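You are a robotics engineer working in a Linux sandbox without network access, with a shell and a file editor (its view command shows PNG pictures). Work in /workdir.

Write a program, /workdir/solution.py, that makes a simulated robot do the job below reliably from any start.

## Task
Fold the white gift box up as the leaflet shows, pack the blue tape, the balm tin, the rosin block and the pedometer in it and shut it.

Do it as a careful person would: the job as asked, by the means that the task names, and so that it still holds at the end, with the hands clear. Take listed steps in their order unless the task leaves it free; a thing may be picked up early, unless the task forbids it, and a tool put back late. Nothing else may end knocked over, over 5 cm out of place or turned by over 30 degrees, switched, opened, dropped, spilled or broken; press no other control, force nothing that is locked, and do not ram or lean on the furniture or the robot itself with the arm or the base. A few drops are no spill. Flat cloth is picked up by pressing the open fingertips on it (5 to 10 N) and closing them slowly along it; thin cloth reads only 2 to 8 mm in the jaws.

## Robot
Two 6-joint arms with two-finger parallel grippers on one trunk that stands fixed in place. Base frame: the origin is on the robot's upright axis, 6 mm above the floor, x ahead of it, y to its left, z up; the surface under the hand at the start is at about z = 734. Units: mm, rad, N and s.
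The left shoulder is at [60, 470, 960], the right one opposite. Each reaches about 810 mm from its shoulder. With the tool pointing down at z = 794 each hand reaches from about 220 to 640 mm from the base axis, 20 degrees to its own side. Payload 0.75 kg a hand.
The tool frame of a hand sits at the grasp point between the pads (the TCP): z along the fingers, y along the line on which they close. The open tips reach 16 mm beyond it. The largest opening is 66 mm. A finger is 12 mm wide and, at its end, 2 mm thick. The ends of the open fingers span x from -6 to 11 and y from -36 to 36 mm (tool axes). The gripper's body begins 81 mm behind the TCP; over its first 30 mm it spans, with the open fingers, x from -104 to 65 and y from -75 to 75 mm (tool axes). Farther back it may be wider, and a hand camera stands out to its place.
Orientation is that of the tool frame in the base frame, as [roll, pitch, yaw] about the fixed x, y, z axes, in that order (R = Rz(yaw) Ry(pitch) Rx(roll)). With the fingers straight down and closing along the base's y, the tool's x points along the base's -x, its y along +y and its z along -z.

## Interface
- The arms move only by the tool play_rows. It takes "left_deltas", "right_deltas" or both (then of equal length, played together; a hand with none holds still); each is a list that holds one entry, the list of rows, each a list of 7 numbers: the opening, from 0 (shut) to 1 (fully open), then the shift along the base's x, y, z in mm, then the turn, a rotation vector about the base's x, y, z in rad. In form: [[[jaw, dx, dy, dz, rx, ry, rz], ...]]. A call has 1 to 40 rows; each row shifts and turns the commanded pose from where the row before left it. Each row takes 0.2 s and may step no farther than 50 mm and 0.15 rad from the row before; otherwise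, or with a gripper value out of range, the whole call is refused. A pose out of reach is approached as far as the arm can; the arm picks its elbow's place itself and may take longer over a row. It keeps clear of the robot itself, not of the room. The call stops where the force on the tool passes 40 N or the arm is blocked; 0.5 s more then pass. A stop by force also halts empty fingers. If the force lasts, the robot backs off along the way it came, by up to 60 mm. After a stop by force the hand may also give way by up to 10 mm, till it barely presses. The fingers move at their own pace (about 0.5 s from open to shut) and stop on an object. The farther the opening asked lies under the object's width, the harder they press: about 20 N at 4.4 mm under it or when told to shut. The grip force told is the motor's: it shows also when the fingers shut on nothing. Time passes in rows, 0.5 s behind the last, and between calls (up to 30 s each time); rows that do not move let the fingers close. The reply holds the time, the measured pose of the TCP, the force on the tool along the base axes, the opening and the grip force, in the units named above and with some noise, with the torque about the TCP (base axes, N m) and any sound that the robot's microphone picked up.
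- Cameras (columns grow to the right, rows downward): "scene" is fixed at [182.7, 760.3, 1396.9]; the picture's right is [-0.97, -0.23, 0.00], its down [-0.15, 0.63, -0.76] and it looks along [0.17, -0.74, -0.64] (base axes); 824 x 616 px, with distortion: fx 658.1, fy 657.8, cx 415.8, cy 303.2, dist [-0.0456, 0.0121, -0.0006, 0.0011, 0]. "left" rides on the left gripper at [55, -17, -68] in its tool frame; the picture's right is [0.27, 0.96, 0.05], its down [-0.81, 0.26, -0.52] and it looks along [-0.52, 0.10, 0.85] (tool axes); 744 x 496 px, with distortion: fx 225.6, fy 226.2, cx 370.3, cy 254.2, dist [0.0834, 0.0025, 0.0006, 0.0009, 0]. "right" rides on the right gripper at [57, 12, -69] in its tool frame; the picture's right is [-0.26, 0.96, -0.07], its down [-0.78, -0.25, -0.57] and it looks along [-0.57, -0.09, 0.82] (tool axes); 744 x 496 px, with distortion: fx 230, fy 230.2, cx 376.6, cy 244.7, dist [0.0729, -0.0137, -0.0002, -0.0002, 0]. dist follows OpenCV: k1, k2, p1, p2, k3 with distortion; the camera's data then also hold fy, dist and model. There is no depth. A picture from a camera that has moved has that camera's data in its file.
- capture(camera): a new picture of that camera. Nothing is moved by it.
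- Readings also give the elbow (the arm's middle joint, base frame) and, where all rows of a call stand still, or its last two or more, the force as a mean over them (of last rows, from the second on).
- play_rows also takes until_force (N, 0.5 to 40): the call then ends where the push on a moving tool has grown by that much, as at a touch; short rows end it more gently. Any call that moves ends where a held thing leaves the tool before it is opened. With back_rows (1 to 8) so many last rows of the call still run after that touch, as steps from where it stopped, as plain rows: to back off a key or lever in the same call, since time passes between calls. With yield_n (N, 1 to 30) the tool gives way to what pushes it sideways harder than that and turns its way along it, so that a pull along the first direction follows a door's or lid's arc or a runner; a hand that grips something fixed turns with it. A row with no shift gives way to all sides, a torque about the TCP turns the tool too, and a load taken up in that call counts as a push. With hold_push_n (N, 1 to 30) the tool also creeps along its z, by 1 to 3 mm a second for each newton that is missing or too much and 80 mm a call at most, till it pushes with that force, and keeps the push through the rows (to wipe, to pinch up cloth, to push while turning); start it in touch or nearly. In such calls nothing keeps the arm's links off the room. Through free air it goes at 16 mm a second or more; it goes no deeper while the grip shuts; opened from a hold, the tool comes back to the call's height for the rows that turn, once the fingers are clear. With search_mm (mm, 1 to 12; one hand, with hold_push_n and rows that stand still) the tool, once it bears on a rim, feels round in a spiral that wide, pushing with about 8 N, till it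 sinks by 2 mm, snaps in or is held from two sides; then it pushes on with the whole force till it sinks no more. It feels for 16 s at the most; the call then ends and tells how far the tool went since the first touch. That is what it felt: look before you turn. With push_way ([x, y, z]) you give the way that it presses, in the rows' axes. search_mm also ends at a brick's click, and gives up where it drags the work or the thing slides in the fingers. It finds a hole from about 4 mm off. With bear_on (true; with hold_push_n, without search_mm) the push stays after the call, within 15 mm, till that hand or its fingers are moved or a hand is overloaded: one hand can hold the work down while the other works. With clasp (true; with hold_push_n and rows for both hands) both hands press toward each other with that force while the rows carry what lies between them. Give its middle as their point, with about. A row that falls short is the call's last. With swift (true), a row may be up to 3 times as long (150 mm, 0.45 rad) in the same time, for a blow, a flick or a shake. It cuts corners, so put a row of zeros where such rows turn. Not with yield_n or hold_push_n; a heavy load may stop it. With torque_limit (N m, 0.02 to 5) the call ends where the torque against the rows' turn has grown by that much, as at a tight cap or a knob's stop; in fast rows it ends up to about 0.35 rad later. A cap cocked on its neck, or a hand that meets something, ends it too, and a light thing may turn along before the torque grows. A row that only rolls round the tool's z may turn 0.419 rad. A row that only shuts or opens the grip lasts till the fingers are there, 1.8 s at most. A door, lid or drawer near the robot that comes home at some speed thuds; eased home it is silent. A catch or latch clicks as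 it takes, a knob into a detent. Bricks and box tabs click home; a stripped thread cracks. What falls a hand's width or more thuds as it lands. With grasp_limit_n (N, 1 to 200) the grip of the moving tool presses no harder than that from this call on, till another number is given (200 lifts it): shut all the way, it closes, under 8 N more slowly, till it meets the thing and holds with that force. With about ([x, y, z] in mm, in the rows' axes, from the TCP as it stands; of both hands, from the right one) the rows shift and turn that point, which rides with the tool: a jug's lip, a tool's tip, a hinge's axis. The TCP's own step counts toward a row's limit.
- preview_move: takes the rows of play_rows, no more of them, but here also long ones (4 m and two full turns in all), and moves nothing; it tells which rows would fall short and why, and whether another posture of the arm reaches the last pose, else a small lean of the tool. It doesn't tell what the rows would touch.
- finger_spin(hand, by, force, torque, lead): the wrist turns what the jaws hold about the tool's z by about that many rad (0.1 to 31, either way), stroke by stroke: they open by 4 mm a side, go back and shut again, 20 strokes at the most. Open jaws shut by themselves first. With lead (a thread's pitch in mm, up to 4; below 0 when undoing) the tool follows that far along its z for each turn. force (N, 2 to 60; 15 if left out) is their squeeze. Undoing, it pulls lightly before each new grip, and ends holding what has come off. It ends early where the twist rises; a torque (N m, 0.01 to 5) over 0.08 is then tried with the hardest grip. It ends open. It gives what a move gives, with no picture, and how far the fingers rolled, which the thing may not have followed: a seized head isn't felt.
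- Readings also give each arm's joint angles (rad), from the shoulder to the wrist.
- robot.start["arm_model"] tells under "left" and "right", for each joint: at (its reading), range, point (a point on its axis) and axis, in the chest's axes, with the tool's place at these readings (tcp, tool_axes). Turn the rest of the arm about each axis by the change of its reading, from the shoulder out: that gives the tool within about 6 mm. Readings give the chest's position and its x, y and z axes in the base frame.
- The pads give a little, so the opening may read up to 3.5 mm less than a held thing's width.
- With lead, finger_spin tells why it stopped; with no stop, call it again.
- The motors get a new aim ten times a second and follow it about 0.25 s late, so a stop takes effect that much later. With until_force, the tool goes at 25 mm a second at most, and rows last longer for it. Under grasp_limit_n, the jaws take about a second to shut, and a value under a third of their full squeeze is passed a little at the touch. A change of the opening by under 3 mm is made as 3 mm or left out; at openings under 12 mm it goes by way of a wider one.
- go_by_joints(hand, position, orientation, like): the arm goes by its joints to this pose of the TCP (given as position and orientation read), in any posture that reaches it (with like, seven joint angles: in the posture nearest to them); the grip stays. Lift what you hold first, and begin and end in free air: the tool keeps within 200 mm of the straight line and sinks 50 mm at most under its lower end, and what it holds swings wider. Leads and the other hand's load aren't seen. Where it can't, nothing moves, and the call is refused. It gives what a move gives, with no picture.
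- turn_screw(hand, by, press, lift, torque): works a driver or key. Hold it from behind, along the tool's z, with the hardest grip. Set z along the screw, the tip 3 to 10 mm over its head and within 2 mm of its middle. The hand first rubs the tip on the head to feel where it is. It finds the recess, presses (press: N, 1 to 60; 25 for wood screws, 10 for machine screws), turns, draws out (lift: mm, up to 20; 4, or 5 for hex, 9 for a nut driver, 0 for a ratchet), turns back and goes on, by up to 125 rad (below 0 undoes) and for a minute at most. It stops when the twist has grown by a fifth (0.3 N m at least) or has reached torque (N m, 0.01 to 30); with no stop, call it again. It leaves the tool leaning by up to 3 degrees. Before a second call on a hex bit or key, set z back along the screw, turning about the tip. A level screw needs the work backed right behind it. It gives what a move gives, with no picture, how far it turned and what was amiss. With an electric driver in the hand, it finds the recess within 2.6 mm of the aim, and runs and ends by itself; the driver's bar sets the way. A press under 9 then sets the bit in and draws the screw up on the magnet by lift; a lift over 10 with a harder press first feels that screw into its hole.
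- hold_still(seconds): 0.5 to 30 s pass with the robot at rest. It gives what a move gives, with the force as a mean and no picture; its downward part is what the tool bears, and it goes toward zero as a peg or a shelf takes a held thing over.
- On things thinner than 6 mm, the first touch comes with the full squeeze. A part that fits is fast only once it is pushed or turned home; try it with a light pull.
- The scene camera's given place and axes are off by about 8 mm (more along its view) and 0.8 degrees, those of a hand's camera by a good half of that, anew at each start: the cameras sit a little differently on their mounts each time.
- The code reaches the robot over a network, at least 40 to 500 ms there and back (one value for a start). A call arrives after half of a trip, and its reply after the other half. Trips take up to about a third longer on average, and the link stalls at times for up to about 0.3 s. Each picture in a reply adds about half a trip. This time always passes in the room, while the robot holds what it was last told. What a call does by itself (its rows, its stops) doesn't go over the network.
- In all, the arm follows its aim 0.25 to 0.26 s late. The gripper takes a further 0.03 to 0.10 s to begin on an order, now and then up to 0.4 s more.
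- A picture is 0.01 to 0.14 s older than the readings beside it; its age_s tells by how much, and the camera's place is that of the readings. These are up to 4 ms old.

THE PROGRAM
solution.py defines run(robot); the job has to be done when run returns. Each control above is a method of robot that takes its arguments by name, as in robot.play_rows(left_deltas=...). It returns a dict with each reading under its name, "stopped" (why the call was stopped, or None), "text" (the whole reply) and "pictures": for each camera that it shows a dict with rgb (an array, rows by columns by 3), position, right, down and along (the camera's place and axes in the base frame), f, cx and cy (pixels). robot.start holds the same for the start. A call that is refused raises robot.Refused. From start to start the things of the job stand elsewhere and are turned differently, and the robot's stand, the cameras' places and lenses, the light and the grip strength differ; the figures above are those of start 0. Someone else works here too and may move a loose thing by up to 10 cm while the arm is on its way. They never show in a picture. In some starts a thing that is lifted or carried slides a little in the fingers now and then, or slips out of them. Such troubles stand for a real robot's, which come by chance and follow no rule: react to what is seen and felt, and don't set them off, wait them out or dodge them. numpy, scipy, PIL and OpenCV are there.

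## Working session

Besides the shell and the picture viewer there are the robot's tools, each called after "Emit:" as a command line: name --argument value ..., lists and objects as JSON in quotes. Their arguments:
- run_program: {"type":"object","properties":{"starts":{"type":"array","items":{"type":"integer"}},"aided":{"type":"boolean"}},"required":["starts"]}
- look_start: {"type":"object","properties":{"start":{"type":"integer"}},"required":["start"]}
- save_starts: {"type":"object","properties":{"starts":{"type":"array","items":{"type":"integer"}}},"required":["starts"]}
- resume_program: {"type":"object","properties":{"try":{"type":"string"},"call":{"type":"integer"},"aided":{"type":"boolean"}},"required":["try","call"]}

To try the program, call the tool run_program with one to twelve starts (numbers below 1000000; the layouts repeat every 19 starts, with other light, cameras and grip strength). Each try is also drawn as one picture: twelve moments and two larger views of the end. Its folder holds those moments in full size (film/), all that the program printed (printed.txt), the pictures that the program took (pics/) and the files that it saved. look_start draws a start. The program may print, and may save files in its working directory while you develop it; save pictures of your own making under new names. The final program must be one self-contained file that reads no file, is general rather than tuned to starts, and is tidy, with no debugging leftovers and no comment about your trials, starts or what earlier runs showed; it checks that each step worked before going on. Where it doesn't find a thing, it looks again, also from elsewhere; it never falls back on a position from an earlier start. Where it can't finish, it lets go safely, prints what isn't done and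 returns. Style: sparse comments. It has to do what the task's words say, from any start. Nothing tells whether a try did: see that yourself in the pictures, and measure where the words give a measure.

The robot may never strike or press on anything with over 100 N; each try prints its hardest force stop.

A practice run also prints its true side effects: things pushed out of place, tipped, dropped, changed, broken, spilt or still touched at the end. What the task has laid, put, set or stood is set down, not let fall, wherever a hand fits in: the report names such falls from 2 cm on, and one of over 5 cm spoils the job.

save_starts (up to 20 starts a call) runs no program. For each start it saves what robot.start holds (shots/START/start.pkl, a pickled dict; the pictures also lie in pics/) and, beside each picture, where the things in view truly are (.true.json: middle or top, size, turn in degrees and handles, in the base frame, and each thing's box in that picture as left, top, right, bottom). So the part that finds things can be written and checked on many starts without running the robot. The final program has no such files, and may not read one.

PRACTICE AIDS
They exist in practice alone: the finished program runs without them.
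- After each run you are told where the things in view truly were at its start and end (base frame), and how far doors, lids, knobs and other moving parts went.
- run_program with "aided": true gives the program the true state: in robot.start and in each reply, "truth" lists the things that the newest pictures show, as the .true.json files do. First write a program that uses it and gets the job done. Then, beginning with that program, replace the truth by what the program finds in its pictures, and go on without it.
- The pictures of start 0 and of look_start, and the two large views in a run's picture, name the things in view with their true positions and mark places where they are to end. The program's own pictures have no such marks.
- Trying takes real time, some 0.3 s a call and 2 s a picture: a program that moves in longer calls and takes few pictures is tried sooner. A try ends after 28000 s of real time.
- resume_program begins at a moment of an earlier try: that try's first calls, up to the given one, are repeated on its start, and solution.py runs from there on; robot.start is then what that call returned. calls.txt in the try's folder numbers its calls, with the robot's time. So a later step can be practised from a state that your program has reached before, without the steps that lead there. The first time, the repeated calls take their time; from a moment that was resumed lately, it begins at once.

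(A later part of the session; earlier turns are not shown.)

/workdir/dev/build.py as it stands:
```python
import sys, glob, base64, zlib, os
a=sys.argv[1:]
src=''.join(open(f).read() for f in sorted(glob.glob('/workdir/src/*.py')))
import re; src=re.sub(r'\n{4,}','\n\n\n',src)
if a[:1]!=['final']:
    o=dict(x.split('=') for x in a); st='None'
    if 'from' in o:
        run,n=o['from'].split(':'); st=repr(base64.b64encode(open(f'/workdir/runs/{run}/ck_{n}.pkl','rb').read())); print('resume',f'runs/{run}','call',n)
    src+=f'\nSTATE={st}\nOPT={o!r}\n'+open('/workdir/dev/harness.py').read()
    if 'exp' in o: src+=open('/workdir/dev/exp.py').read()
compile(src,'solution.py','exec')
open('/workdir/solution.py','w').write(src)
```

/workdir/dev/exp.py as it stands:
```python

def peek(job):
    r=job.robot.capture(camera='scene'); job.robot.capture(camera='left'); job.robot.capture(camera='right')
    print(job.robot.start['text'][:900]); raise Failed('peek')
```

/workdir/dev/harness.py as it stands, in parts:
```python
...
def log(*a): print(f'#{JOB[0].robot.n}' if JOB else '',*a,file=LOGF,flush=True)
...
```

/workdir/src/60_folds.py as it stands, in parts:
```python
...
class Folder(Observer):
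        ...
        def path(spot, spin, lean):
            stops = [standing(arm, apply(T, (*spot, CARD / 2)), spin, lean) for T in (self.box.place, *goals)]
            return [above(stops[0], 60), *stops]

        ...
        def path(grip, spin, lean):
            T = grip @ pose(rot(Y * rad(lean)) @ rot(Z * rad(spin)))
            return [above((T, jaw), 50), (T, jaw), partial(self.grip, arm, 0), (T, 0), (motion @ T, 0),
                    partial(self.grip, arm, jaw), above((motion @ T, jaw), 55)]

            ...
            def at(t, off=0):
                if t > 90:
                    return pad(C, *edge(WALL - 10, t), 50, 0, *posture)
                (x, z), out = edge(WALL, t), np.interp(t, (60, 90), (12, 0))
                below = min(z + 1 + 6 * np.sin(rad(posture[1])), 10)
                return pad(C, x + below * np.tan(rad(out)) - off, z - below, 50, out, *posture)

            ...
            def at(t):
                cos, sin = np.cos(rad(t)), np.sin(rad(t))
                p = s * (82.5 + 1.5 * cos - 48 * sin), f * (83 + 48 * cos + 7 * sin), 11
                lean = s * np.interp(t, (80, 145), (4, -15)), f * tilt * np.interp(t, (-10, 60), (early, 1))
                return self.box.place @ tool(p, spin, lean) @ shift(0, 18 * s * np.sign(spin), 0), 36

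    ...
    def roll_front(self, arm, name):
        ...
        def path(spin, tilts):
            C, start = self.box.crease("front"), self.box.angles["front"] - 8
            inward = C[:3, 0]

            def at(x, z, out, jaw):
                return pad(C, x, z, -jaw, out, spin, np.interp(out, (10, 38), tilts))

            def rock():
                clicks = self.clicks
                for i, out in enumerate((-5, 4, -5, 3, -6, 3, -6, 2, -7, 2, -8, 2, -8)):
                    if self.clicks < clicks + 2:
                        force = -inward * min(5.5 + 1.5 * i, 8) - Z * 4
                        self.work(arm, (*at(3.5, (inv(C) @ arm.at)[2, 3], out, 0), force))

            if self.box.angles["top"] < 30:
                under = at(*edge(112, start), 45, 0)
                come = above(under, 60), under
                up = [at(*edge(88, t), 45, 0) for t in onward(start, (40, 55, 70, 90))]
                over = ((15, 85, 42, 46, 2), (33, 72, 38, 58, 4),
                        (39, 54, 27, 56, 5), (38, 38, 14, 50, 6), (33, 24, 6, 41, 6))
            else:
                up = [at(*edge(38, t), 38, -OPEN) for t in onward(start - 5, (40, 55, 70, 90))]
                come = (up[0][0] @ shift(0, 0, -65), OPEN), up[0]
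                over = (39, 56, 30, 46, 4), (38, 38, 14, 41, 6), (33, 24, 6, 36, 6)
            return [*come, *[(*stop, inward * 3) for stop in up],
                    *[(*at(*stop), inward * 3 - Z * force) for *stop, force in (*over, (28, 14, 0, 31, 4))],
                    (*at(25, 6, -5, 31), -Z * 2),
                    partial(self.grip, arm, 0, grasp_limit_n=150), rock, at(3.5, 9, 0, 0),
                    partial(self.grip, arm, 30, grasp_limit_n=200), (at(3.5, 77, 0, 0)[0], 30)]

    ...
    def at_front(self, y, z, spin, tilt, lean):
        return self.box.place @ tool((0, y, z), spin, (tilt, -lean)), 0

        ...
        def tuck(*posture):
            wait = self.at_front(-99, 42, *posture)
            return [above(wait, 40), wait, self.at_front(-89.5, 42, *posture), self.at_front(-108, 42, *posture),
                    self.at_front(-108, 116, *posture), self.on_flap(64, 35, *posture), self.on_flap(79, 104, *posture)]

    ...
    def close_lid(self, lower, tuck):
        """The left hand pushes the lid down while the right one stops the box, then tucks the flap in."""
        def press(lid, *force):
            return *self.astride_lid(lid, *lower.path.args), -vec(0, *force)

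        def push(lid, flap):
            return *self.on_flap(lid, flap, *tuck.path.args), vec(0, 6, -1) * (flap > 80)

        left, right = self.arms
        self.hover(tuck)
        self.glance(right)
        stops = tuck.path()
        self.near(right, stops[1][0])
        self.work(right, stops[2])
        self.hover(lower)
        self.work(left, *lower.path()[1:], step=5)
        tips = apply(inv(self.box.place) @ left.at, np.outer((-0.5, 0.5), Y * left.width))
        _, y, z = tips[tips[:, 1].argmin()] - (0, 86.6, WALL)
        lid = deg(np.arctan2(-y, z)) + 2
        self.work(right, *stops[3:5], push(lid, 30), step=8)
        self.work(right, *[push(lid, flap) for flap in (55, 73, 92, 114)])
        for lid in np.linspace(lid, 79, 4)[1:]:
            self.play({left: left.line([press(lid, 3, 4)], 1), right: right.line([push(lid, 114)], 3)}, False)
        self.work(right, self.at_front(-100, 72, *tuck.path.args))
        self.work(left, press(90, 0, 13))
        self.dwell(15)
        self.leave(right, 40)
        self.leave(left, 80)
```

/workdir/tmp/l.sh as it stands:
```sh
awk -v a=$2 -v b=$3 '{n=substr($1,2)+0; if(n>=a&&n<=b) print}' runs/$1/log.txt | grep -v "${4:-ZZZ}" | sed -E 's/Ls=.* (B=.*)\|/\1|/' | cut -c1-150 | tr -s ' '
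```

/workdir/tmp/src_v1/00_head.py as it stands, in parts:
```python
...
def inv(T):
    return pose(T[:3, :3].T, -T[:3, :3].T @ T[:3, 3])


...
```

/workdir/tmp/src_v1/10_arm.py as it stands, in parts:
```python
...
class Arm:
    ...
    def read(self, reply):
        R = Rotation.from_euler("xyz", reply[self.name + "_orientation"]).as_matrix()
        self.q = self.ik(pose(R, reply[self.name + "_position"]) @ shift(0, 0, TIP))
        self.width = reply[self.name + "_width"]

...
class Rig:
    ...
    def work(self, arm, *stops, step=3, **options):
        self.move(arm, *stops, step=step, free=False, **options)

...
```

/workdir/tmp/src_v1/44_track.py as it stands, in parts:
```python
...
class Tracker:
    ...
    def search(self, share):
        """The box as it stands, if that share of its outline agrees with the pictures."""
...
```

```bash
cd /workdir && sh tmp/l.sh 097_start229 430 442 | cut -c1-130; echo; n=$(grep -m1 '===== closings' runs/097_start224/log.txt | cut -d' ' -f1 | tr -d '#'); sh tmp/l.sh 097_start224 $n $((n+36)) | cut -c1-150
```

```text
#430 see (428,32,9) Ls=90 Rs=90 Lf=90 Rf=90 Lb=87 Rb=89 F=90 T=79 I=100 | err [3.1 0.3] 0.2 I-3 q 698 212 735
#430 >> [441,32,9 c2.0]
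#430 1s
#430 ===== raise_lid cost 2.05 | r j1 0.40 room 43 [-20,-90,-25] | l j2 0.32 room 54 [35,90,0] | apart 47
#433 l(-0,357,71.6)e(-0,1,0)w0F(0,-2,-1)12
#434 glance (428,32,9) Ls=90 Rs=90 Lf=90 Rf=90 Lb=87 Rb=89 F=90 T=79 I=100 | err [ 4.1 -0.2] 0.1 I-3 q 36 39 63
#435 l(-2,358,71.6)e(-0,1,0)w0F(0,-2,-1)12 r(-82,-21,21.7)e(0,-1,-0)w30F(2,-0,-1)6
#436 l(-2,358,71.6)e(-0,1,0)w0F(0,-2,-1)11 r(-81,-22,12.2)e(1,-2,-2)w30F(0,2,0)4
#437 l(-2,358,71.6)e(-0,1,0)w0F(0,-2,-1)11 r(-81,-22,11.4)e(1,-2,-3)w2F(-1,-1,2)4
#438 l(-2,358,71.6)e(-0,1,0)w0F(0,-2,-1)11 r(-82,-32,35.7)e(-0,-1,-4)w2F(0,-1,3)14
#439 l(-2,315,9.5)e(-2,1,-2)w0F(-0,2,3)11 r(-82,-32,35.8)e(-0,-1,-4)w2F(-0,-2,3)14
#440 l(-1,317,8.4)e(-1,3,-3)w0F(1,-1,3)1 r(-83,-24,11.1)e(-1,-4,-3)w2F(3,-7,-6)12
#440 [ stopped in row 7 (right hand): the force on the tool passed its limit at 40 N (the readings are from after the stop); the c
#441 l(-1,317,8.5)e(-0,-0,0)w0F(0,0,-0)5 r(-82,-21,64.5)e(-1,-1,-5)w30F(-2,-3,4)8
#441 >> !#441 a move was cut short (stopped in row 7 (right hand): the force on the tool !
#441 trial > fold > tip_and_lift > perform > work > move > play > send
#442 l(-2,316,7.6)e(-1,-1,-1)w0F(-1,5,4)8 r(-82,-21,64.9)e(-1,-1,-4)w30F(-2,-2,4)8

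#850 see (415,125,22) B=26 lid=10 Lw=90 Rw=88 flap=71 | err [0.6 0.9] 0.3 I-3 q 564 320 618
#850 ===== closings cost 0.21 | l j2 0.11 room 21 [0,15] | r j1 0.21 room 52 [0,-15,48] | apart 113
#852 glance (414,125,22) B=27 lid=10 Lw=91 Rw=88 flap=71 | err [0.5 1.6] 0.2 I-3 q 79 48 82
#853 r(-2,-99,42.4)e(-2,-0,0)w0F(1,1,-1)19
#854 r(-2,-99,41.8)e(-2,0,-0)w0F(-0,-0,-0)18
#855 r(-2,-99,41.8)e(-2,0,-0)w0F(-0,-0,-0)19
#856 r(-2,-99,41.8)e(-2,0,-0)w0F(-0,-0,-0)19
#857 r(0,-91,41.4)e(0,-1,-1)w0F(0,1,0)19
#858 r(0,-91,41.5)e(0,-1,-1)w0F(0,1,0)20
#859 r(0,-91,41.5)e(0,-1,-1)w0F(0,1,0)20
#860 l(-1,143,159.7)e(0,77,104)w0F(-35,-276,-239)11 r(0,-91,41.5)e(0,-1,-1)w0F(0,1,0)20
#861 l(-2,66,55.8)e(-0,-0,0)w48F(-0,-7,-6)8 r(1,-92,41.0)e(1,-2,-1)w0F(0,2,0)18
#862 l(-2,66,55.7)e(-0,-0,0)w48F(-0,-7,-6)8 r(1,-88,119.8)e(1,-3,0)w0F(1,1,-1)20
#863 l(-2,67,55.3)e(-0,0,-0)w48F(-0,-7,-6)8 r(3,-65,94.6)e(3,-1,1)w0F(2,6,-2)22
#864 l(-2,65,52.9)e(-0,-0,2)w51F(-2,-12,-9)14 r(2,-67,82.2)e(2,1,2)w0F(1,5,-1)6
#865 l(-2,64,49.2)e(-0,-1,2)w51F(-2,-9,-8)14 r(1,-69,67.0)e(1,0,-0)w0F(2,6,-1)7
#866 l(-3,64,45.7)e(-1,-0,2)w51F(-2,-10,-9)11 r(1,-71,54.0)e(1,-0,0)w0F(2,5,-1)6
#867 l(-3,64,45.7)e(-0,-0,2)w51F(-2,-10,-9)10 r(0,-100,70.5)e(0,-0,-1)w0F(-1,-1,1)23
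#868 l(-2,65,36.7)e(-0,1,2)w55F(-1,-6,-17)18 r(0,-100,70.5)e(0,-0,-1)w0F(-1,-1,1)22
#870 l(-2,65,36.3)e(-0,1,1)w55F(-2,-6,-17)17 r(1,-101,109.3)e(1,-1,-3)w0F(-2,-2,2)8
#872 l(-2,64,115.8)e(-0,0,1)w54F(-1,-2,-1)9
#878 see (417,121,21) B=53 lid=55 Lw=90 Rw=88 flap=51 | err [0.6 1.3] 0.2 q 533 190 577
#882 see (417,121,21) B=53 lid=55 Lw=90 Rw=88 flap=51 | err [1.2 0.8] 0.2 q 515 191 547
#882 ===== closings cost 0.15 | l j2 0.34 room 91 [0,15] | r j1 0.22 room 52 [0,-15,48] | apart 113
#884 glance (417,121,21) B=53 lid=55 Lw=91 Rw=88 flap=51 | err [0.5 1.4] 0.0 q 77 42 84
#885 r(-0,-98,42.7)e(-0,1,1)w0F(1,1,-0)19
#886 r(-0,-91,42.7)e(-0,-2,1)w0F(1,3,-1)19
```

```bash
cd /workdir && cat > tmp/s35.py <<'E'
import glob,re,sys
for f in sorted(x for p in sys.argv[1:] for x in glob.glob(f'/workdir/runs/{p}*/log.txt')):
    T=open(f).read()
    for part in T.split('===== roll_front')[1:]:
        part,rest=part.split(' see ',1); opt=re.search(r'\[-?90,(.*?)\]',part)[1]; L=part.splitlines(); zs=[]; n=0; cl=[]; R=[]; H=[]; pre=None
        for l in L:
            m=re.search(r'\)(\d+) r\((-?\d+),(-?\d+),([\d.]+)\)e\S*w(\d+)F\S*\)(\d+)$',l)
            if m:
                if int(m[5])<25 and float(m[4])<20 and int(m[5])>3: zs.append(float(m[4])); R.append(int(m[6]))
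                elif not zs: pre=(m[3],m[4]); H=m[1]
            cl+=[len(zs)-1]*l.count('click')
        print(f[14:26],opt,'pre',*pre,'hold',H,'z',zs[:1],zs[-2:-1],'click',cl,'R',max(R or [0]),'snap'*('held thing' in part),'STOP'*('force on' in part),re.search(r'T=\d+',rest)[0])
E
python3 tmp/s35.py 085 089 09[0-7]
```

```text
085_start77/ 12 pre -73 13.6 hold 26 z [13.6] [11.5] click [5, 5] R 33   T=80
085_start78/ 12 pre -73 12.3 hold 17 z [12.4] [11.7] click [3, 3] R 33 snap  T=80
085_start80/ 12 pre -72 7.9 hold 19 z [7.5] [6.0] click [5, 5] R 31 snap  T=80
085_start81/ 12 pre -73 13.0 hold 23 z [13.2] [11.7] click [5, 5] R 32   T=80
085_start84/ 12 pre -71 11.5 hold 26 z [11.1] [9.2] click [5, 5] R 33   T=80
085_start86/ 12 pre -73 13.4 hold 24 z [13.1] [11.9] click [5, 5] R 33   T=80
085_start87/ 12 pre -72 11.2 hold 17 z [11.2] [10.0] click [5, 5] R 36 snap  T=80
085_start88/ 12 pre -72 12.9 hold 24 z [12.4] [11.0] click [5, 5] R 34   T=80
085_start90/ 12 pre -71 16.0 hold 24 z [15.6] [16.1] click [3, 3] R 35   T=80
085_start91/ 12 pre -71 11.1 hold 18 z [10.9] [9.0] click [5, 5] R 30 snap  T=80
085_start92/ 12 pre -71 14.5 hold 27 z [13.9] [12.4] click [5, 5] R 32   T=80
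085_start94/ 12 pre -74 12.3 hold 27 z [14.3] [13.1] click [2, 2] R 33   T=79
089_start213 12 pre -70 11.1 hold 15 z [11.1] [11.2] click [3, 3] R 28 snap  T=79
089_start215 0 pre -72 14.2 hold 24 z [14.1] [13.7] click [5, 5] R 32   T=79
089_start217 12 pre -71 12.8 hold 25 z [12.9] [11.5] click [5, 5] R 38   T=80
089_start218 12 pre -73 13.8 hold 24 z [13.4] [12.1] click [5, 5] R 39   T=80
089_start219 0 pre -73 12.6 hold 24 z [12.4] [11.5] click [5, 5] R 34   T=80
090_start217 12 pre -71 14.3 hold 24 z [14.4] [12.8] click [5, 5] R 38   T=80
092_start217 12 pre -71 13.7 hold 23 z [13.5] [11.8] click [5, 5] R 35   T=80
093_start217 (22,6) pre -71 14.1 hold 23 z [14.2] [] click [] R 11  STOP T=52
093_start217 (22,6) pre -73 10.3 hold 25 z [8.8] [6.7] click [7, 7] R 36   T=79
095_start217 (22,6) pre -74 8.2 hold 15 z [7.9] [6.2] click [5, 5] R 32 snap  T=80
097_start221 (12,0) pre -75 8.7 hold 16 z [7.4] [5.5] click [5, 5] R 30 snap  T=80
097_start222 (22,6) pre -74 11.3 hold 25 z [11.4] [9.9] click [7, 7] R 33   T=79
097_start223 (22,6) pre -77 7.1 hold 12 z [7.5] [5.7] click [5, 5] R 29 snap  T=80
097_start224 (22,6) pre -76 9.1 hold 17 z [8.8] [6.8] click [5, 5] R 34 snap  T=80
097_start225 (22,6) pre -75 9.1 hold 23 z [9.0] [7.5] click [5, 5] R 31   T=79
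097_start226 (12,0) pre -74 8.4 hold 20 z [8.5] [6.8] click [5, 5] R 29 snap  T=80
097_start227 (12,0) pre -74 6.8 hold 22 z [6.2] [4.7] click [3, 3] R 33 snap  T=79
097_start228 (12,0) pre -74 10.4 hold 23 z [10.5] [9.3] click [5, 5] R 33   T=80
097_start229 (22,6) pre -74 10.8 hold 24 z [10.9] [9.3] click [5, 5] R 32   T=80
097_start230 (22,6) pre -75 11.0 hold 26 z [11.2] [] click [] R 6  STOP T=41
097_start230 (22,6) pre -75 5.8 hold 22 z [5.6] [4.7] click [] R 34   T=73
097_start230 (22,6) pre -78 6.0 hold 27 z [5.8] [5.1] click [5, 5] R 36   T=80
097_start231 (22,6) pre -75 7.2 hold 18 z [6.3] [4.8] click [5, 5] R 32 snap  T=80
097_start232 (12,0) pre -75 7.6 hold 20 z [7.1] [5.4] click [5, 5] R 28 snap  T=80
```

```bash
cd /workdir && dev/p <<'E'
sub('src/60_folds.py','''(*at(25, 6, -5, 31), -Z * 2),''','''(*at(25, 10, -5, 31), -inward * 1.5 - Z * 2),''',
'''self.work(arm, (*at(3.5, (inv(C) @ arm.at)[2, 3], out, 0), force))''','''self.work(arm, (*at(3.5, max((inv(C) @ arm.at)[2, 3], 8), out, 0), force))''')
E
ls runs/097_start230/ck_[34]*; python3 dev/build.py from=097_start230:$(ls runs/097_start230/ck_3* | tail -1 | sed 's/.*ck_//;s/.pkl//') to=fold_front
```

```text
runs/097_start230/ck_304.pkl
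runs/097_start230/ck_325.pkl
runs/097_start230/ck_342.pkl
runs/097_start230/ck_363.pkl
runs/097_start230/ck_390.pkl
runs/097_start230/ck_415.pkl
runs/097_start230/ck_450.pkl
runs/097_start230/ck_477.pkl
runs/097_start230/ck_496.pkl
resume runs/097_start230 call 390
```

Emit:
resume_program --try "runs/097_start230" --call 390 --aided true

```text
start 230: the program ran to its end; ended at 1145 s after 32 calls; force stops 0; side effects: none; picture: runs/098_start230/film.png
truly, at the start (base frame, mm): white gift box middle [428.0, 101.0, 737.0], turned -5.0 degrees; blue tape middle [452.0, -277.0, 750.0], turned -48.0 degrees; white gift box inside top [428.0, 103.0, 739.0], turned -5.0 degrees; balm tin middle [427.0, -180.0, 750.0], turned -120.0 degrees; rosin block middle [375.0, -264.0, 750.0], turned 20.0 degrees; pedometer middle [502.0, -205.0, 749.0], turned 110.0 degrees; gift goods tray middle [439.0, -228.0, 741.0], turned -24.0 degrees; white gift box left side middle [323.0, 110.0, 737.0], turned to 0.0 degrees (shut 90.0, open 0.0); white gift box left front ear middle [314.0, -2.0, 737.0], turned to -0.0 degrees (shut 90.0, open 0.0); white gift box inner wall middle [414.0, -64.0, 737.0], turned to 0.0 degrees (shut 90.0, open 0.0); white gift box front wall middle [419.0, -9.0, 737.0], turned to -0.0 degrees (shut 90.0, open 0.0); white gift box wall top middle [417.0, -37.0, 737.0], turned to -0.0 degrees (shut 90.0, open 0.0); white gift box left back ear middle [332.0, 219.0, 737.0], turned to 0.0 degrees (shut 90.0, open 0.0); white gift box back wall middle [437.0, 212.0, 737.0], turned to -0.0 degrees (shut 90.0, open 0.0); white gift box right front ear middle [524.0, -20.0, 737.0], turned to -0.0 degrees (shut 90.0, open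 0.0); white gift box right side middle [533.0, 93.0, 737.0], turned to 0.0 degrees (shut 90.0, open 0.0)
truly, at the end (base frame, mm): white gift box middle [349.0, 118.0, 737.0], turned 9.0 degrees; blue tape middle [452.0, -277.0, 750.0], turned -48.0 degrees; white gift box inside top [349.0, 120.0, 739.0], turned 9.0 degrees; balm tin middle [427.0, -180.0, 750.0], turned -120.0 degrees; rosin block middle [375.0, -264.0, 750.0], turned 20.0 degrees; pedometer middle [502.0, -205.0, 749.0], turned 110.0 degrees; white gift box right back ear middle [419.0, 240.0, 761.0], turned to -13.2 degrees (shut 90.0, open 0.0); white gift box left back ear middle [246.0, 213.0, 761.0], turned to -12.2 degrees (shut 90.0, open 0.0); white gift box lid middle [316.0, 332.0, 737.0], turned to -0.0 degrees (shut 90.0, open 0.0); white gift box back wall middle [332.0, 228.0, 737.0], turned to 0.0 degrees (shut 90.0, open 0.0); white gift box right lid wing middle [410.0, 350.0, 738.0], turned to 1.3 degrees (shut 90.0, open 0.0); white gift box left lid wing middle [221.0, 321.0, 738.0], turned to 1.2 degrees (shut 90.0, open 0.0); gift goods tray middle [439.0, -228.0, 741.0], turned -24.0 degrees; white gift box lid flap middle [301.0, 432.0, 737.0], turned to 0.1 degrees (shut 90.0, open 0.0); white gift box right side middle [430.0, 131.0, 762.0], turned to 89.9 degrees (shut 90.0, open 0.0); white gift box left side middle [269.0, 106.0, 762.0], turned to 89.6 degrees (shut 90.0, open 0.0)
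truly, parts that move: white gift box left side turns from 90 (shut) to 0 (open) degrees: 0 at the start, 0 to 145.5 on the way, 89.6 at the end; white gift box left front ear turns from 90 (shut) to 0 (open) degrees: -0 at the start, -26.4 to 145.3 on the way, 89.6 at the end; white gift box inner wall turns from 90 (shut) to 0 (open) degrees: 0 at the start, 0 to 112.1 on the way, 99.8 at the end; white gift box front wall turns from 90 (shut) to 0 (open) degrees: -0 at the start, -0 to 90.5 on the way, 89.5 at the end; white gift box wall top turns from 90 (shut) to 0 (open) degrees: -0 at the start, -0.1 to 97.1 on the way, 79.2 at the end; white gift box left back ear turns from 90 (shut) to 0 (open) degrees: 0 at the start, -26.3 to 0.5 on the way, -12.2 at the end; white gift box back wall turns from 90 (shut) to 0 (open) degrees: -0 at the start, -1.8 to 8.6 on the way, 0 at the end; white gift box right front ear turns from 90 (shut) to 0 (open) degrees: -0 at the start, -27.9 to 145.6 on the way, 89.6 at the end
roll DONE
```

```bash
cd /workdir && python3 dev/build.py from=097_start230:415 to=fold_front
```

```text
resume runs/097_start230 call 415
```

Emit:
resume_program --try "runs/097_start230" --call 415 --aided true

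```text
start 230: the program ran to its end; ended at 1208 s after 31 calls; force stops 1, the hardest at 40 N; side effects: none; picture: runs/099_start230/film.png
truly, at the start (base frame, mm): white gift box middle [428.0, 101.0, 737.0], turned -5.0 degrees; blue tape middle [452.0, -277.0, 750.0], turned -48.0 degrees; white gift box inside top [428.0, 103.0, 739.0], turned -5.0 degrees; balm tin middle [427.0, -180.0, 750.0], turned -120.0 degrees; rosin block middle [375.0, -264.0, 750.0], turned 20.0 degrees; pedometer middle [502.0, -205.0, 749.0], turned 110.0 degrees; gift goods tray middle [439.0, -228.0, 741.0], turned -24.0 degrees; white gift box left side middle [323.0, 110.0, 737.0], turned to 0.0 degrees (shut 90.0, open 0.0); white gift box left front ear middle [314.0, -2.0, 737.0], turned to -0.0 degrees (shut 90.0, open 0.0); white gift box inner wall middle [414.0, -64.0, 737.0], turned to 0.0 degrees (shut 90.0, open 0.0); white gift box front wall middle [419.0, -9.0, 737.0], turned to -0.0 degrees (shut 90.0, open 0.0); white gift box wall top middle [417.0, -37.0, 737.0], turned to -0.0 degrees (shut 90.0, open 0.0); white gift box left back ear middle [332.0, 219.0, 737.0], turned to 0.0 degrees (shut 90.0, open 0.0); white gift box back wall middle [437.0, 212.0, 737.0], turned to -0.0 degrees (shut 90.0, open 0.0); white gift box right front ear middle [524.0, -20.0, 737.0], turned to -0.0 degrees (shut 90.0, open 0.0); white gift box right side middle [533.0, 93.0, 737.0], turned to 0.0 degrees (shut 90.0, open 0.0)
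truly, at the end (base frame, mm): white gift box middle [350.0, 121.0, 737.0], turned 9.0 degrees; blue tape middle [452.0, -277.0, 750.0], turned -48.0 degrees; white gift box inside top [350.0, 123.0, 739.0], turned 9.0 degrees; balm tin middle [427.0, -180.0, 750.0], turned -120.0 degrees; rosin block middle [375.0, -264.0, 750.0], turned 20.0 degrees; pedometer middle [502.0, -205.0, 749.0], turned 110.0 degrees; white gift box right back ear middle [420.0, 243.0, 761.0], turned to -12.4 degrees (shut 90.0, open 0.0); white gift box left back ear middle [247.0, 216.0, 761.0], turned to -12.5 degrees (shut 90.0, open 0.0); white gift box lid middle [317.0, 335.0, 737.0], turned to -0.0 degrees (shut 90.0, open 0.0); white gift box back wall middle [333.0, 231.0, 737.0], turned to -0.0 degrees (shut 90.0, open 0.0); white gift box right lid wing middle [411.0, 353.0, 738.0], turned to 1.3 degrees (shut 90.0, open 0.0); white gift box left lid wing middle [222.0, 323.0, 738.0], turned to 1.2 degrees (shut 90.0, open 0.0); gift goods tray middle [439.0, -228.0, 741.0], turned -24.0 degrees; white gift box lid flap middle [302.0, 435.0, 737.0], turned to 0.1 degrees (shut 90.0, open 0.0); white gift box right side middle [431.0, 134.0, 762.0], turned to 88.8 degrees (shut 90.0, open 0.0); white gift box left side middle [269.0, 109.0, 762.0], turned to 88.8 degrees (shut 90.0, open 0.0)
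truly, parts that move: white gift box left side turns from 90 (shut) to 0 (open) degrees: 0 at the start, 0 to 90.1 on the way, 88.8 at the end; white gift box left front ear turns from 90 (shut) to 0 (open) degrees: -0 at the start, -0 to 89.9 on the way, 89.6 at the end; white gift box inner wall turns from 90 (shut) to 0 (open) degrees: 0 at the start, 0 to 110.7 on the way, 100.4 at the end; white gift box front wall turns from 90 (shut) to 0 (open) degrees: -0 at the start, -0 to 90.5 on the way, 89.5 at the end; white gift box wall top turns from 90 (shut) to 0 (open) degrees: -0 at the start, -0 to 97.4 on the way, 78.6 at the end; white gift box left back ear turns from 90 (shut) to 0 (open) degrees: 0 at the start, -12.5 to 0 on the way, -12.5 at the end; white gift box back wall turns from 90 (shut) to 0 (open) degrees: -0 at the start, -0 to 0.1 on the way, -0 at the end; white gift box right front ear turns from 90 (shut) to 0 (open) degrees: -0 at the start, -0 to 89.9 on the way, 89.6 at the end
roll DONE
```

```bash
cd /workdir && python3 tmp/s35.py 098 099; grep -h " r(" runs/098_start230/log.txt | tr -s ' ' | sed -n 3,7p
```

```text
098_start230 (22,6) pre -79 13.8 hold 25 z [14.2] [13.2] click [5, 5] R 32   T=79
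099_start230 (22,6) pre -79 11.5 hold 25 z [10.8] [9.3] click [5, 5] R 34   T=79
#404 l(1,55,3.5)e(0,0,0)w0F(-2,0,-18)25 r(-1,-79,13.8)e(-1,-1,2)w31F(1,-1,-4)19
#405 l(1,56,3.3)e(0,1,0)w0F(-2,-2,-19)26 r(0,-83,14.2)e(0,-6,3)w9F(2,2,-5)15
#406 l(-2,54,3.3)e(-2,-1,0)w0F(-1,3,-16)21 r(-5,-85,14.4)e(-5,-2,0)w9F(4,-4,-6)32
#407 l(-3,52,3.4)e(-4,-3,0)w0F(-1,5,-14)21 r(-7,-86,14.4)e(-7,-3,0)w8F(6,-4,-9)31
#408 l(-3,52,3.4)e(-4,-3,0)w0F(-0,7,-14)20 r(-9,-87,13.6)e(-9,-4,-1)w9F(8,-6,-7)11
```

```bash
cd /workdir && cat > solution.py <<'E'
def run(robot):
    for c in ("scene", "right", "left"):
        robot.capture(camera=c)
E
```

```text
(no output)
```

Emit:
resume_program --try "runs/097_start224" --call 866 --aided true

```text
start 224: the program ran to its end; ended at 2116 s after 3 calls; force stops 0; side effects: lifter box back is still touched; lifter box lid is still touched; lifter box flap is still touched; picture: runs/100_start224/film.png
truly, at the start (base frame, mm): white gift box middle [439.0, 281.0, 749.0], turned -27.0 degrees; blue tape middle [409.0, -143.0, 762.0], turned 143.0 degrees; white gift box inside top [440.0, 283.0, 751.0], turned -27.0 degrees; balm tin middle [515.0, -146.0, 762.0], turned 24.0 degrees; rosin block middle [456.0, -60.0, 762.0], turned 109.0 degrees; pedometer middle [532.0, -62.0, 761.0], turned 20.0 degrees; white gift box front wall middle [389.0, 182.0, 749.0], turned to -0.0 degrees (shut 90.0, open 0.0); white gift box wall top middle [377.0, 158.0, 749.0], turned to -0.0 degrees (shut 90.0, open 0.0); white gift box left front ear middle [294.0, 229.0, 749.0], turned to -0.0 degrees (shut 90.0, open 0.0); white gift box inner wall middle [365.0, 134.0, 749.0], turned to 0.0 degrees (shut 90.0, open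 0.0); gift goods tray middle [473.0, -99.0, 753.0], turned -11.0 degrees; white gift box left side middle [345.0, 329.0, 749.0], turned to 0.0 degrees (shut 90.0, open 0.0); white gift box right front ear middle [483.0, 133.0, 749.0], turned to -0.0 degrees (shut 90.0, open 0.0); white gift box right side middle [534.0, 234.0, 749.0], turned to 0.0 degrees (shut 90.0, open 0.0); white gift box back wall middle [489.0, 380.0, 749.0], turned to -0.0 degrees (shut 90.0, open 0.0); white gift box left back ear middle [395.0, 427.0, 749.0], turned to 0.0 degrees (shut 90.0, open 0.0)
truly, at the end (base frame, mm): white gift box middle [417.0, 124.0, 749.0], turned 21.0 degrees; blue tape middle [459.0, 107.0, 761.0], turned 145.0 degrees; pedometer middle [396.0, 81.0, 760.0], turned -69.0 degrees; white gift box lid flap middle [441.0, 60.0, 817.0], turned to 114.2 degrees (shut 90.0, open 0.0); white gift box wall top middle [446.0, 46.0, 798.0], turned to 79.5 degrees (shut 90.0, open 0.0); white gift box back wall middle [386.0, 205.0, 773.0], turned to 90.4 degrees (shut 90.0, open 0.0); white gift box inner wall middle [445.0, 49.0, 775.0], turned to 99.5 degrees (shut 90.0, open 0.0); white gift box front wall middle [447.0, 43.0, 773.0], turned to 89.5 degrees (shut 90.0, open 0.0); white gift box lid middle [414.0, 130.0, 817.0], turned to 75.8 degrees (shut 90.0, open 0.0); white gift box right lid wing middle [490.0, 151.0, 800.0], turned to 87.6 degrees (shut 90.0, open 0.0); white gift box left side middle [340.0, 95.0, 773.0], turned to 90.0 degrees (shut 90.0, open 0.0); white gift box right side middle [493.0, 153.0, 773.0], turned to 89.0 degrees (shut 90.0, open 0.0); gift goods tray middle [479.0, -101.0, 753.0], turned -11.0 degrees; gift box leaflet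 middle [817.0, 219.0, 880.0], turned -89.0 degrees
truly, parts that move: white gift box front wall turns from 90 (shut) to 0 (open) degrees: -0 at the start, -0 to 90.5 on the way, 89.5 at the end; white gift box wall top turns from 90 (shut) to 0 (open) degrees: -0 at the start, -0.1 to 97 on the way, 79.5 at the end; white gift box left front ear turns from 90 (shut) to 0 (open) degrees: -0 at the start, -27.9 to 145.1 on the way, 89.6 at the end; white gift box inner wall turns from 90 (shut) to 0 (open) degrees: 0 at the start, 0 to 112 on the way, 99.5 at the end; white gift box left side turns from 90 (shut) to 0 (open) degrees: 0 at the start, -0.1 to 146.5 on the way, 90 at the end; white gift box right front ear turns from 90 (shut) to 0 (open) degrees: -0 at the start, -27.2 to 148.7 on the way, 89.6 at the end; white gift box right side turns from 90 (shut) to 0 (open) degrees: 0 at the start, 0 to 145.9 on the way, 89 at the end; white gift box back wall turns from 90 (shut) to 0 (open) degrees: -0 at the start, -2 to 90.5 on the way, 90.4 at the end
```

```bash
cd /workdir && python3 dev/build.py final; grep "^#850 see\|^#878 see" runs/097_start224/log.txt; ls runs/100_start224/pics | tail -5
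```

```text
#850 see (415,125,22) Ls=90 Rs=89 Lf=90 Rf=90 Lb=84 Rb=87 F=90 T=79 I=100 B=26 lid=10 Lw=90 Rw=88 flap=71 | err [0.6 0.9] 0.3 I-3 q 564 320 618
#878 see (417,121,21) Ls=90 Rs=89 Lf=90 Rf=90 Lb=84 Rb=88 F=90 T=80 I=100 B=53 lid=55 Lw=90 Rw=88 flap=51 | err [0.6 1.3] 0.2  q 533 190 577
933_scene.png
934_right.json
934_right.png
935_left.json
935_left.png
```

```bash
cd /workdir && python3 -c "
import cv2,numpy as np
a=cv2.imread('runs/100_start224/pics/934_right.png'); b=cv2.imread('runs/100_start224/pics/933_scene.png')
cv2.imwrite('tmp/a.png',np.hstack([a,cv2.resize(b,(664,496))]))"; for r in 097_start221 097_start226; do n=$(grep -m1 '===== closings' runs/$r/log.txt | cut -d' ' -f1 | tr -d '#'); sh tmp/l.sh $r $n $((n+22)) | grep "w48\|w5[0-9]" | cut -c1-90; done
```

```text
#708 l(-2,68,56.3)e(-1,2,1)w48F(-12,-54,-18)16 r(1,-91,43.1)e(1,-1,1)w0F(0,1,-1)16
#709 l(-3,67,54.1)e(-1,1,-2)w48F(-0,-3,-3)7 r(1,-91,43.1)e(1,-1,1)w0F(0,1,-1)16
#710 l(-3,67,54.0)e(-1,1,-2)w48F(-0,-3,-3)8 r(0,-89,116.0)e(0,-1,1)w0F(0,1,-1)17
#711 l(-2,69,51.5)e(-0,3,-4)w48F(-0,-2,-1)7 r(3,-68,91.9)e(3,-3,2)w0F(1,8,-3)19
#712 l(-2,66,49.7)e(-0,0,-1)w50F(-1,-6,-4)17 r(2,-69,80.4)e(2,-1,2)w0F(1,7,-2)5
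#713 l(-2,65,46.8)e(0,0,0)w51F(-1,-7,-5)16 r(2,-71,69.0)e(2,-1,3)w0F(0,6,-3)6
#714 l(-2,65,43.6)e(0,1,0)w51F(-1,-7,-6)17 r(1,-72,54.3)e(1,-1,0)w0F(1,6,-1)10
#715 l(-2,64,43.4)e(0,0,0)w51F(-1,-5,-5)17 r(-1,-101,71.4)e(-1,-1,-1)w0F(0,1,-1)19
#716 l(-2,66,31.8)e(0,2,-3)w56F(-1,1,-10)17 r(-1,-101,71.4)e(-1,-1,-1)w0F(1,1,-0)18
#718 l(-2,66,31.7)e(0,2,-3)w56F(-1,1,-10)16 r(-0,-102,111.0)e(-0,-2,-1)w0F(0,1,-0)8
#720 l(-2,64,114.2)e(0,0,-1)w54F(0,-2,-0)9
#688 l(-3,70,58.1)e(-1,3,2)w48F(-20,-95,-26)16 r(-0,-90,41.9)e(-0,-1,-0)w0F(-0,-1,-0)14
#689 l(-3,68,51.4)e(-1,2,-4)w48F(-0,0,-0)8 r(-0,-90,41.9)e(-0,-1,-0)w0F(-0,-1,-0)13
#690 l(-3,69,51.2)e(-1,2,-4)w48F(-0,-0,-0)8 r(0,-90,108.2)e(0,-0,1)w0F(0,1,-0)14
#691 l(-3,69,50.6)e(-2,3,-5)w48F(-0,-1,-0)6 r(2,-68,84.1)e(2,-1,1)w0F(1,7,-2)19
#692 l(-3,67,49.4)e(-1,2,0)w50F(-1,-9,-6)19 r(1,-68,73.9)e(1,1,0)w0F(-0,3,-1)5
#693 l(-3,66,47.4)e(-1,1,1)w51F(-0,-9,-7)17 r(1,-69,65.7)e(1,1,2)w0F(0,4,-2)6
#694 l(-3,66,45.3)e(-0,1,2)w51F(-1,-10,-8)18 r(0,-70,55.6)e(0,1,2)w0F(1,5,-2)12
#695 l(-3,65,45.1)e(-0,1,2)w51F(-1,-9,-7)17 r(-0,-99,71.2)e(-0,1,-1)w0F(-0,-2,1)17
#696 l(-3,66,32.6)e(-1,2,-2)w55F(-1,-2,-11)15 r(-0,-99,71.2)e(-0,1,-1)w0F(-0,-2,1)16
#698 l(-2,66,32.6)e(-0,2,-2)w55F(-1,-1,-11)14 r(1,-100,111.0)e(1,0,-1)w0F(-1,-2,1)8
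#700 l(-1,65,115.3)e(1,2,0)w54F(-1,-4,-1)9
```

View /workdir/tmp/a.png

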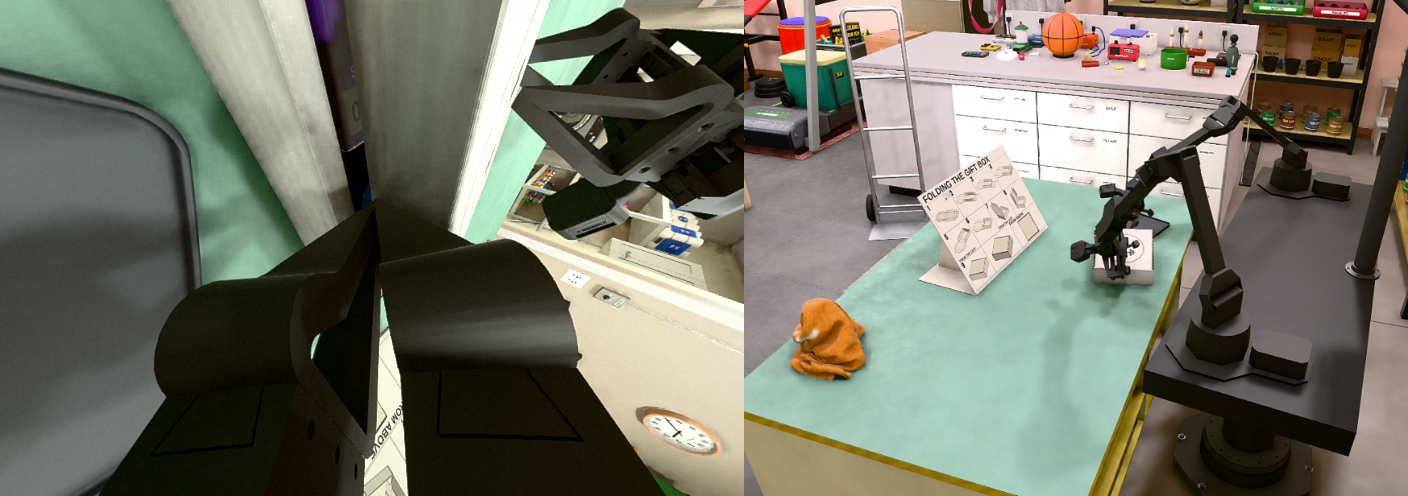

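```bash
cd /workdir && dev/p <<'E'
sub('src/60_folds.py','''        self.work(right, self.at_front(-100, 72, *tuck.path.args))
''','''        self.work(left, press(81, 3, 8))
        self.work(right, *[self.at_front(y, z, *tuck.path.args) for y, z in ((-78, 56), (-100, 72))])
''')
E
ls runs/097_start224/ck_8*; python3 dev/build.py from=097_start224:$(ls runs/097_start224/ck_84* | head -1 | sed 's/.*ck_//;s/.pkl//')
```

```text
runs/097_start224/ck_845.pkl
runs/097_start224/ck_873.pkl
runs/097_start224/ck_878.pkl
resume runs/097_start224 call 845
```

Emit:
resume_program --try "runs/097_start224" --call 845 --aided true

```text
start 224: the program ran to its end; ended at 2161 s after 34 calls; force stops 0; side effects: none; picture: runs/101_start224/film.png
truly, at the start (base frame, mm): white gift box middle [439.0, 281.0, 749.0], turned -27.0 degrees; blue tape middle [409.0, -143.0, 762.0], turned 143.0 degrees; white gift box inside top [440.0, 283.0, 751.0], turned -27.0 degrees; balm tin middle [515.0, -146.0, 762.0], turned 24.0 degrees; rosin block middle [456.0, -60.0, 762.0], turned 109.0 degrees; pedometer middle [532.0, -62.0, 761.0], turned 20.0 degrees; white gift box front wall middle [389.0, 182.0, 749.0], turned to -0.0 degrees (shut 90.0, open 0.0); white gift box wall top middle [377.0, 158.0, 749.0], turned to -0.0 degrees (shut 90.0, open 0.0); white gift box left front ear middle [294.0, 229.0, 749.0], turned to -0.0 degrees (shut 90.0, open 0.0); white gift box inner wall middle [365.0, 134.0, 749.0], turned to 0.0 degrees (shut 90.0, open 0.0); gift goods tray middle [473.0, -99.0, 753.0], turned -11.0 degrees; white gift box left side middle [345.0, 329.0, 749.0], turned to 0.0 degrees (shut 90.0, open 0.0); white gift box right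 front ear middle [483.0, 133.0, 749.0], turned to -0.0 degrees (shut 90.0, open 0.0); white gift box right side middle [534.0, 234.0, 749.0], turned to 0.0 degrees (shut 90.0, open 0.0); white gift box back wall middle [489.0, 380.0, 749.0], turned to -0.0 degrees (shut 90.0, open 0.0); white gift box left back ear middle [395.0, 427.0, 749.0], turned to 0.0 degrees (shut 90.0, open 0.0)
truly, at the end (base frame, mm): white gift box inside top [416.0, 126.0, 751.0], turned 20.0 degrees; white gift box back wall middle [386.0, 206.0, 773.0], turned to 87.5 degrees (shut 90.0, open 0.0); white gift box right back ear middle [439.0, 221.0, 773.0], turned to 89.5 degrees (shut 90.0, open 0.0); white gift box lid middle [414.0, 131.0, 794.0], turned to 94.8 degrees (shut 90.0, open 0.0); white gift box left lid wing middle [343.0, 102.0, 775.0], turned to 89.4 degrees (shut 90.0, open 0.0); white gift box left side middle [340.0, 96.0, 773.0], turned to 89.9 degrees (shut 90.0, open 0.0); white gift box right lid wing middle [488.0, 156.0, 775.0], turned to 87.8 degrees (shut 90.0, open 0.0); white gift box right side middle [493.0, 153.0, 773.0], turned to 89.6 degrees (shut 90.0, open 0.0); white gift box wall top middle [446.0, 46.0, 798.0], turned to 79.5 degrees (shut 90.0, open 0.0); gift goods tray middle [479.0, -101.0, 753.0], turned -11.0 degrees; white gift box lid flap middle [443.0, 54.0, 771.0], turned to 84.9 degrees (shut 90.0, open 0.0); white gift box inner wall middle [445.0, 50.0, 775.0], turned to 99.5 degrees (shut 90.0, open 0.0); white gift box front wall middle [447.0, 43.0, 773.0], turned to 89.5 degrees (shut 90.0, open 0.0); white gift box right front ear middle [495.0, 64.0, 774.0], turned to 89.6 degrees (shut 90.0, open 0.0)
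truly, parts that move: white gift box front wall turns from 90 (shut) to 0 (open) degrees: -0 at the start, -0 to 90.5 on the way, 89.5 at the end; white gift box wall top turns from 90 (shut) to 0 (open) degrees: -0 at the start, -0.1 to 97 on the way, 79.5 at the end; white gift box left front ear turns from 90 (shut) to 0 (open) degrees: -0 at the start, -27.9 to 145.1 on the way, 89.6 at the end; white gift box inner wall turns from 90 (shut) to 0 (open) degrees: 0 at the start, 0 to 112 on the way, 99.5 at the end; white gift box left side turns from 90 (shut) to 0 (open) degrees: 0 at the start, -0.1 to 146.5 on the way, 89.9 at the end; white gift box right front ear turns from 90 (shut) to 0 (open) degrees: -0 at the start, -27.2 to 148.7 on the way, 89.6 at the end; white gift box right side turns from 90 (shut) to 0 (open) degrees: 0 at the start, 0 to 145.9 on the way, 89.6 at the end; white gift box back wall turns from 90 (shut) to 0 (open) degrees: -0 at the start, -2 to 90.5 on the way, 87.5 at the end
closi DONE
```

```bash
cd /workdir && cut -c1-150 runs/101_start224/log.txt | tr -s ' ' | tail -n 14; python3 dev/build.py final; awk 'length($0)>120' solution.py
```

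```text
#859 l(-4,66,54.7)e(-2,-0,-1)w47F(-1,-6,-4)7 r(1,-92,41.6)e(1,-2,-0)w0F(0,2,-0)14
#860 l(-4,66,54.4)e(-2,-0,-1)w47F(-1,-2,-2)7 r(1,-92,41.6)e(1,-2,-0)w0F(0,2,-0)13
#861 l(-4,66,54.4)e(-2,-0,-1)w47F(-1,-2,-2)7 r(-0,-91,114.1)e(-0,-3,-0)w0F(2,3,-2)21
#862 l(-4,66,54.1)e(-2,-0,-2)w47F(-1,-3,-2)6 r(1,-67,90.3)e(1,-2,1)w0F(2,7,-2)22
#863 l(-4,65,51.7)e(-2,-1,2)w51F(-2,-6,-6)16 r(0,-68,77.3)e(0,-0,-0)w0F(3,7,-1)5
#864 l(-4,64,48.2)e(-2,-1,2)w51F(-1,-5,-6)16 r(-0,-70,64.6)e(-0,0,-1)w0F(3,6,-1)9
#865 l(-4,64,44.5)e(-2,-1,1)w54F(-1,-6,-6)16 r(-1,-70,52.2)e(-1,1,-2)w0F(4,7,-0)11
#866 l(-3,63,42.5)e(-1,-1,1)w54F(-1,1,-7)12 r(-1,-70,50.3)e(-1,0,-4)w0F(3,5,1)10
#867 l(-4,65,39.6)e(-2,1,-2)w54F(-1,1,-4)8 r(-2,-101,69.2)e(-2,-1,-3)w0F(1,-0,0)21
#868 l(-4,66,32.8)e(-1,2,-2)w55F(-1,-4,-12)15 r(-2,-101,69.2)e(-2,-1,-3)w0F(1,-0,0)20
#870 l(-3,66,32.7)e(-1,2,-2)w55F(-1,-4,-12)14 r(-1,-101,106.6)e(-1,-1,-5)w0F(-0,-2,2)8
#872 l(-2,64,118.0)e(-0,0,3)w54F(-1,-4,-4)9
#877 see (416,123,21) Ls=90 Rs=91 Lf=90 Rf=90 Lb=84 Rb=90 F=90 T=80 I=100 B=88 lid=95 Lw=89 Rw=88 flap=85 | err [1. 1.] 0.1 lid-4 q 625 167 679
#879 >> DONE
```

```bash
cd /workdir && python3 dev/build.py final && awk 'length($0)>120' solution.py; cp solution.py tmp/final_v2.py; rm -rf tmp/src_v2; cp -r src tmp/src_v2; md5sum solution.py; wc -l solution.py; tail -14 solution.py; diff tmp/final_v1.py solution.py | grep '^>'
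```

```text
97c84479de2aa7b0043bbfcb74332b1a  solution.py
2045 solution.py


def run(robot):
    job, todo = Job(robot), dict(Job.STAGES)
    try:
        for stage in Job.STAGES:
            getattr(job, stage)()
            del todo[stage]
    except (Failed, robot.Refused) as trouble:
        job.let_go()
        print(f"Stopped: {trouble}. Not done: {', '.join(todo.values())}.")
    for arm in job.arms:
        with suppress(Failed, robot.Refused):
            job.park(arm)
>         def path(spin, tilts):
>                 return pad(C, x, z, -jaw, out, spin, np.interp(out, (10, 38), tilts))
>                         self.work(arm, (*at(3.5, max((inv(C) @ arm.at)[2, 3], 8), out, 0), force))
>                 up = [at(*edge(38, t), 38, -OPEN) for t in onward(start - 5, (40, 55, 70, 90))]
>                     *[(*at(*stop), inward * 3 - Z * force) for *stop, force in (*over, (28, 14, 0, 31, 4))],
>                     (*at(25, 10, -5, 31), -inward * 1.5 - Z * 2),
>         def stretched(spin, tilts):
>             """The straighter the elbow, the more its friction reads as a force that stops the stroke."""
>             elbow = arm.joints(pad(self.box.crease("front"), 0, 14, 0, -5, spin, tilts[0])[0])[2]
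>             return 2 * tight(elbow - 0.7, 0.5)
> 
>         tilts = (0, 0), (12, 0), (12, 12), (22, 6), (22, 14)
>         return (options(arm, path, (90, -90), tilts, cost=stretched, upright=1.4),
>         lean = np.interp(back + lid, (15, 35, 90, 150, 180), (50, 70, 50, 25, 10))
>             far, close = (self.on_lid(back, lid, way[0][2], *posture, off) for off in (50, 25))
>             return [far if back + lid > 50 else (shift(*self.box.place[:3, 1] * 30) @ close[0], 0), close,
>         self.work(left, press(81, 3, 8))
>         self.work(right, *[self.at_front(y, z, *tuck.path.args) for y, z in ((-78, 56), (-100, 72))])
> Fold = namedtuple("Fold", "stroke hand panel least after play tabs attempts", defaults=[Folder.stroke, 0, 4])
>          Fold(Folder.roll_front, "right", "inner", 80, {"front": 90, "top": 82, "inner": 97}, tabs=2, attempts=6)]
>             if self.attempt == fold.attempts:
```

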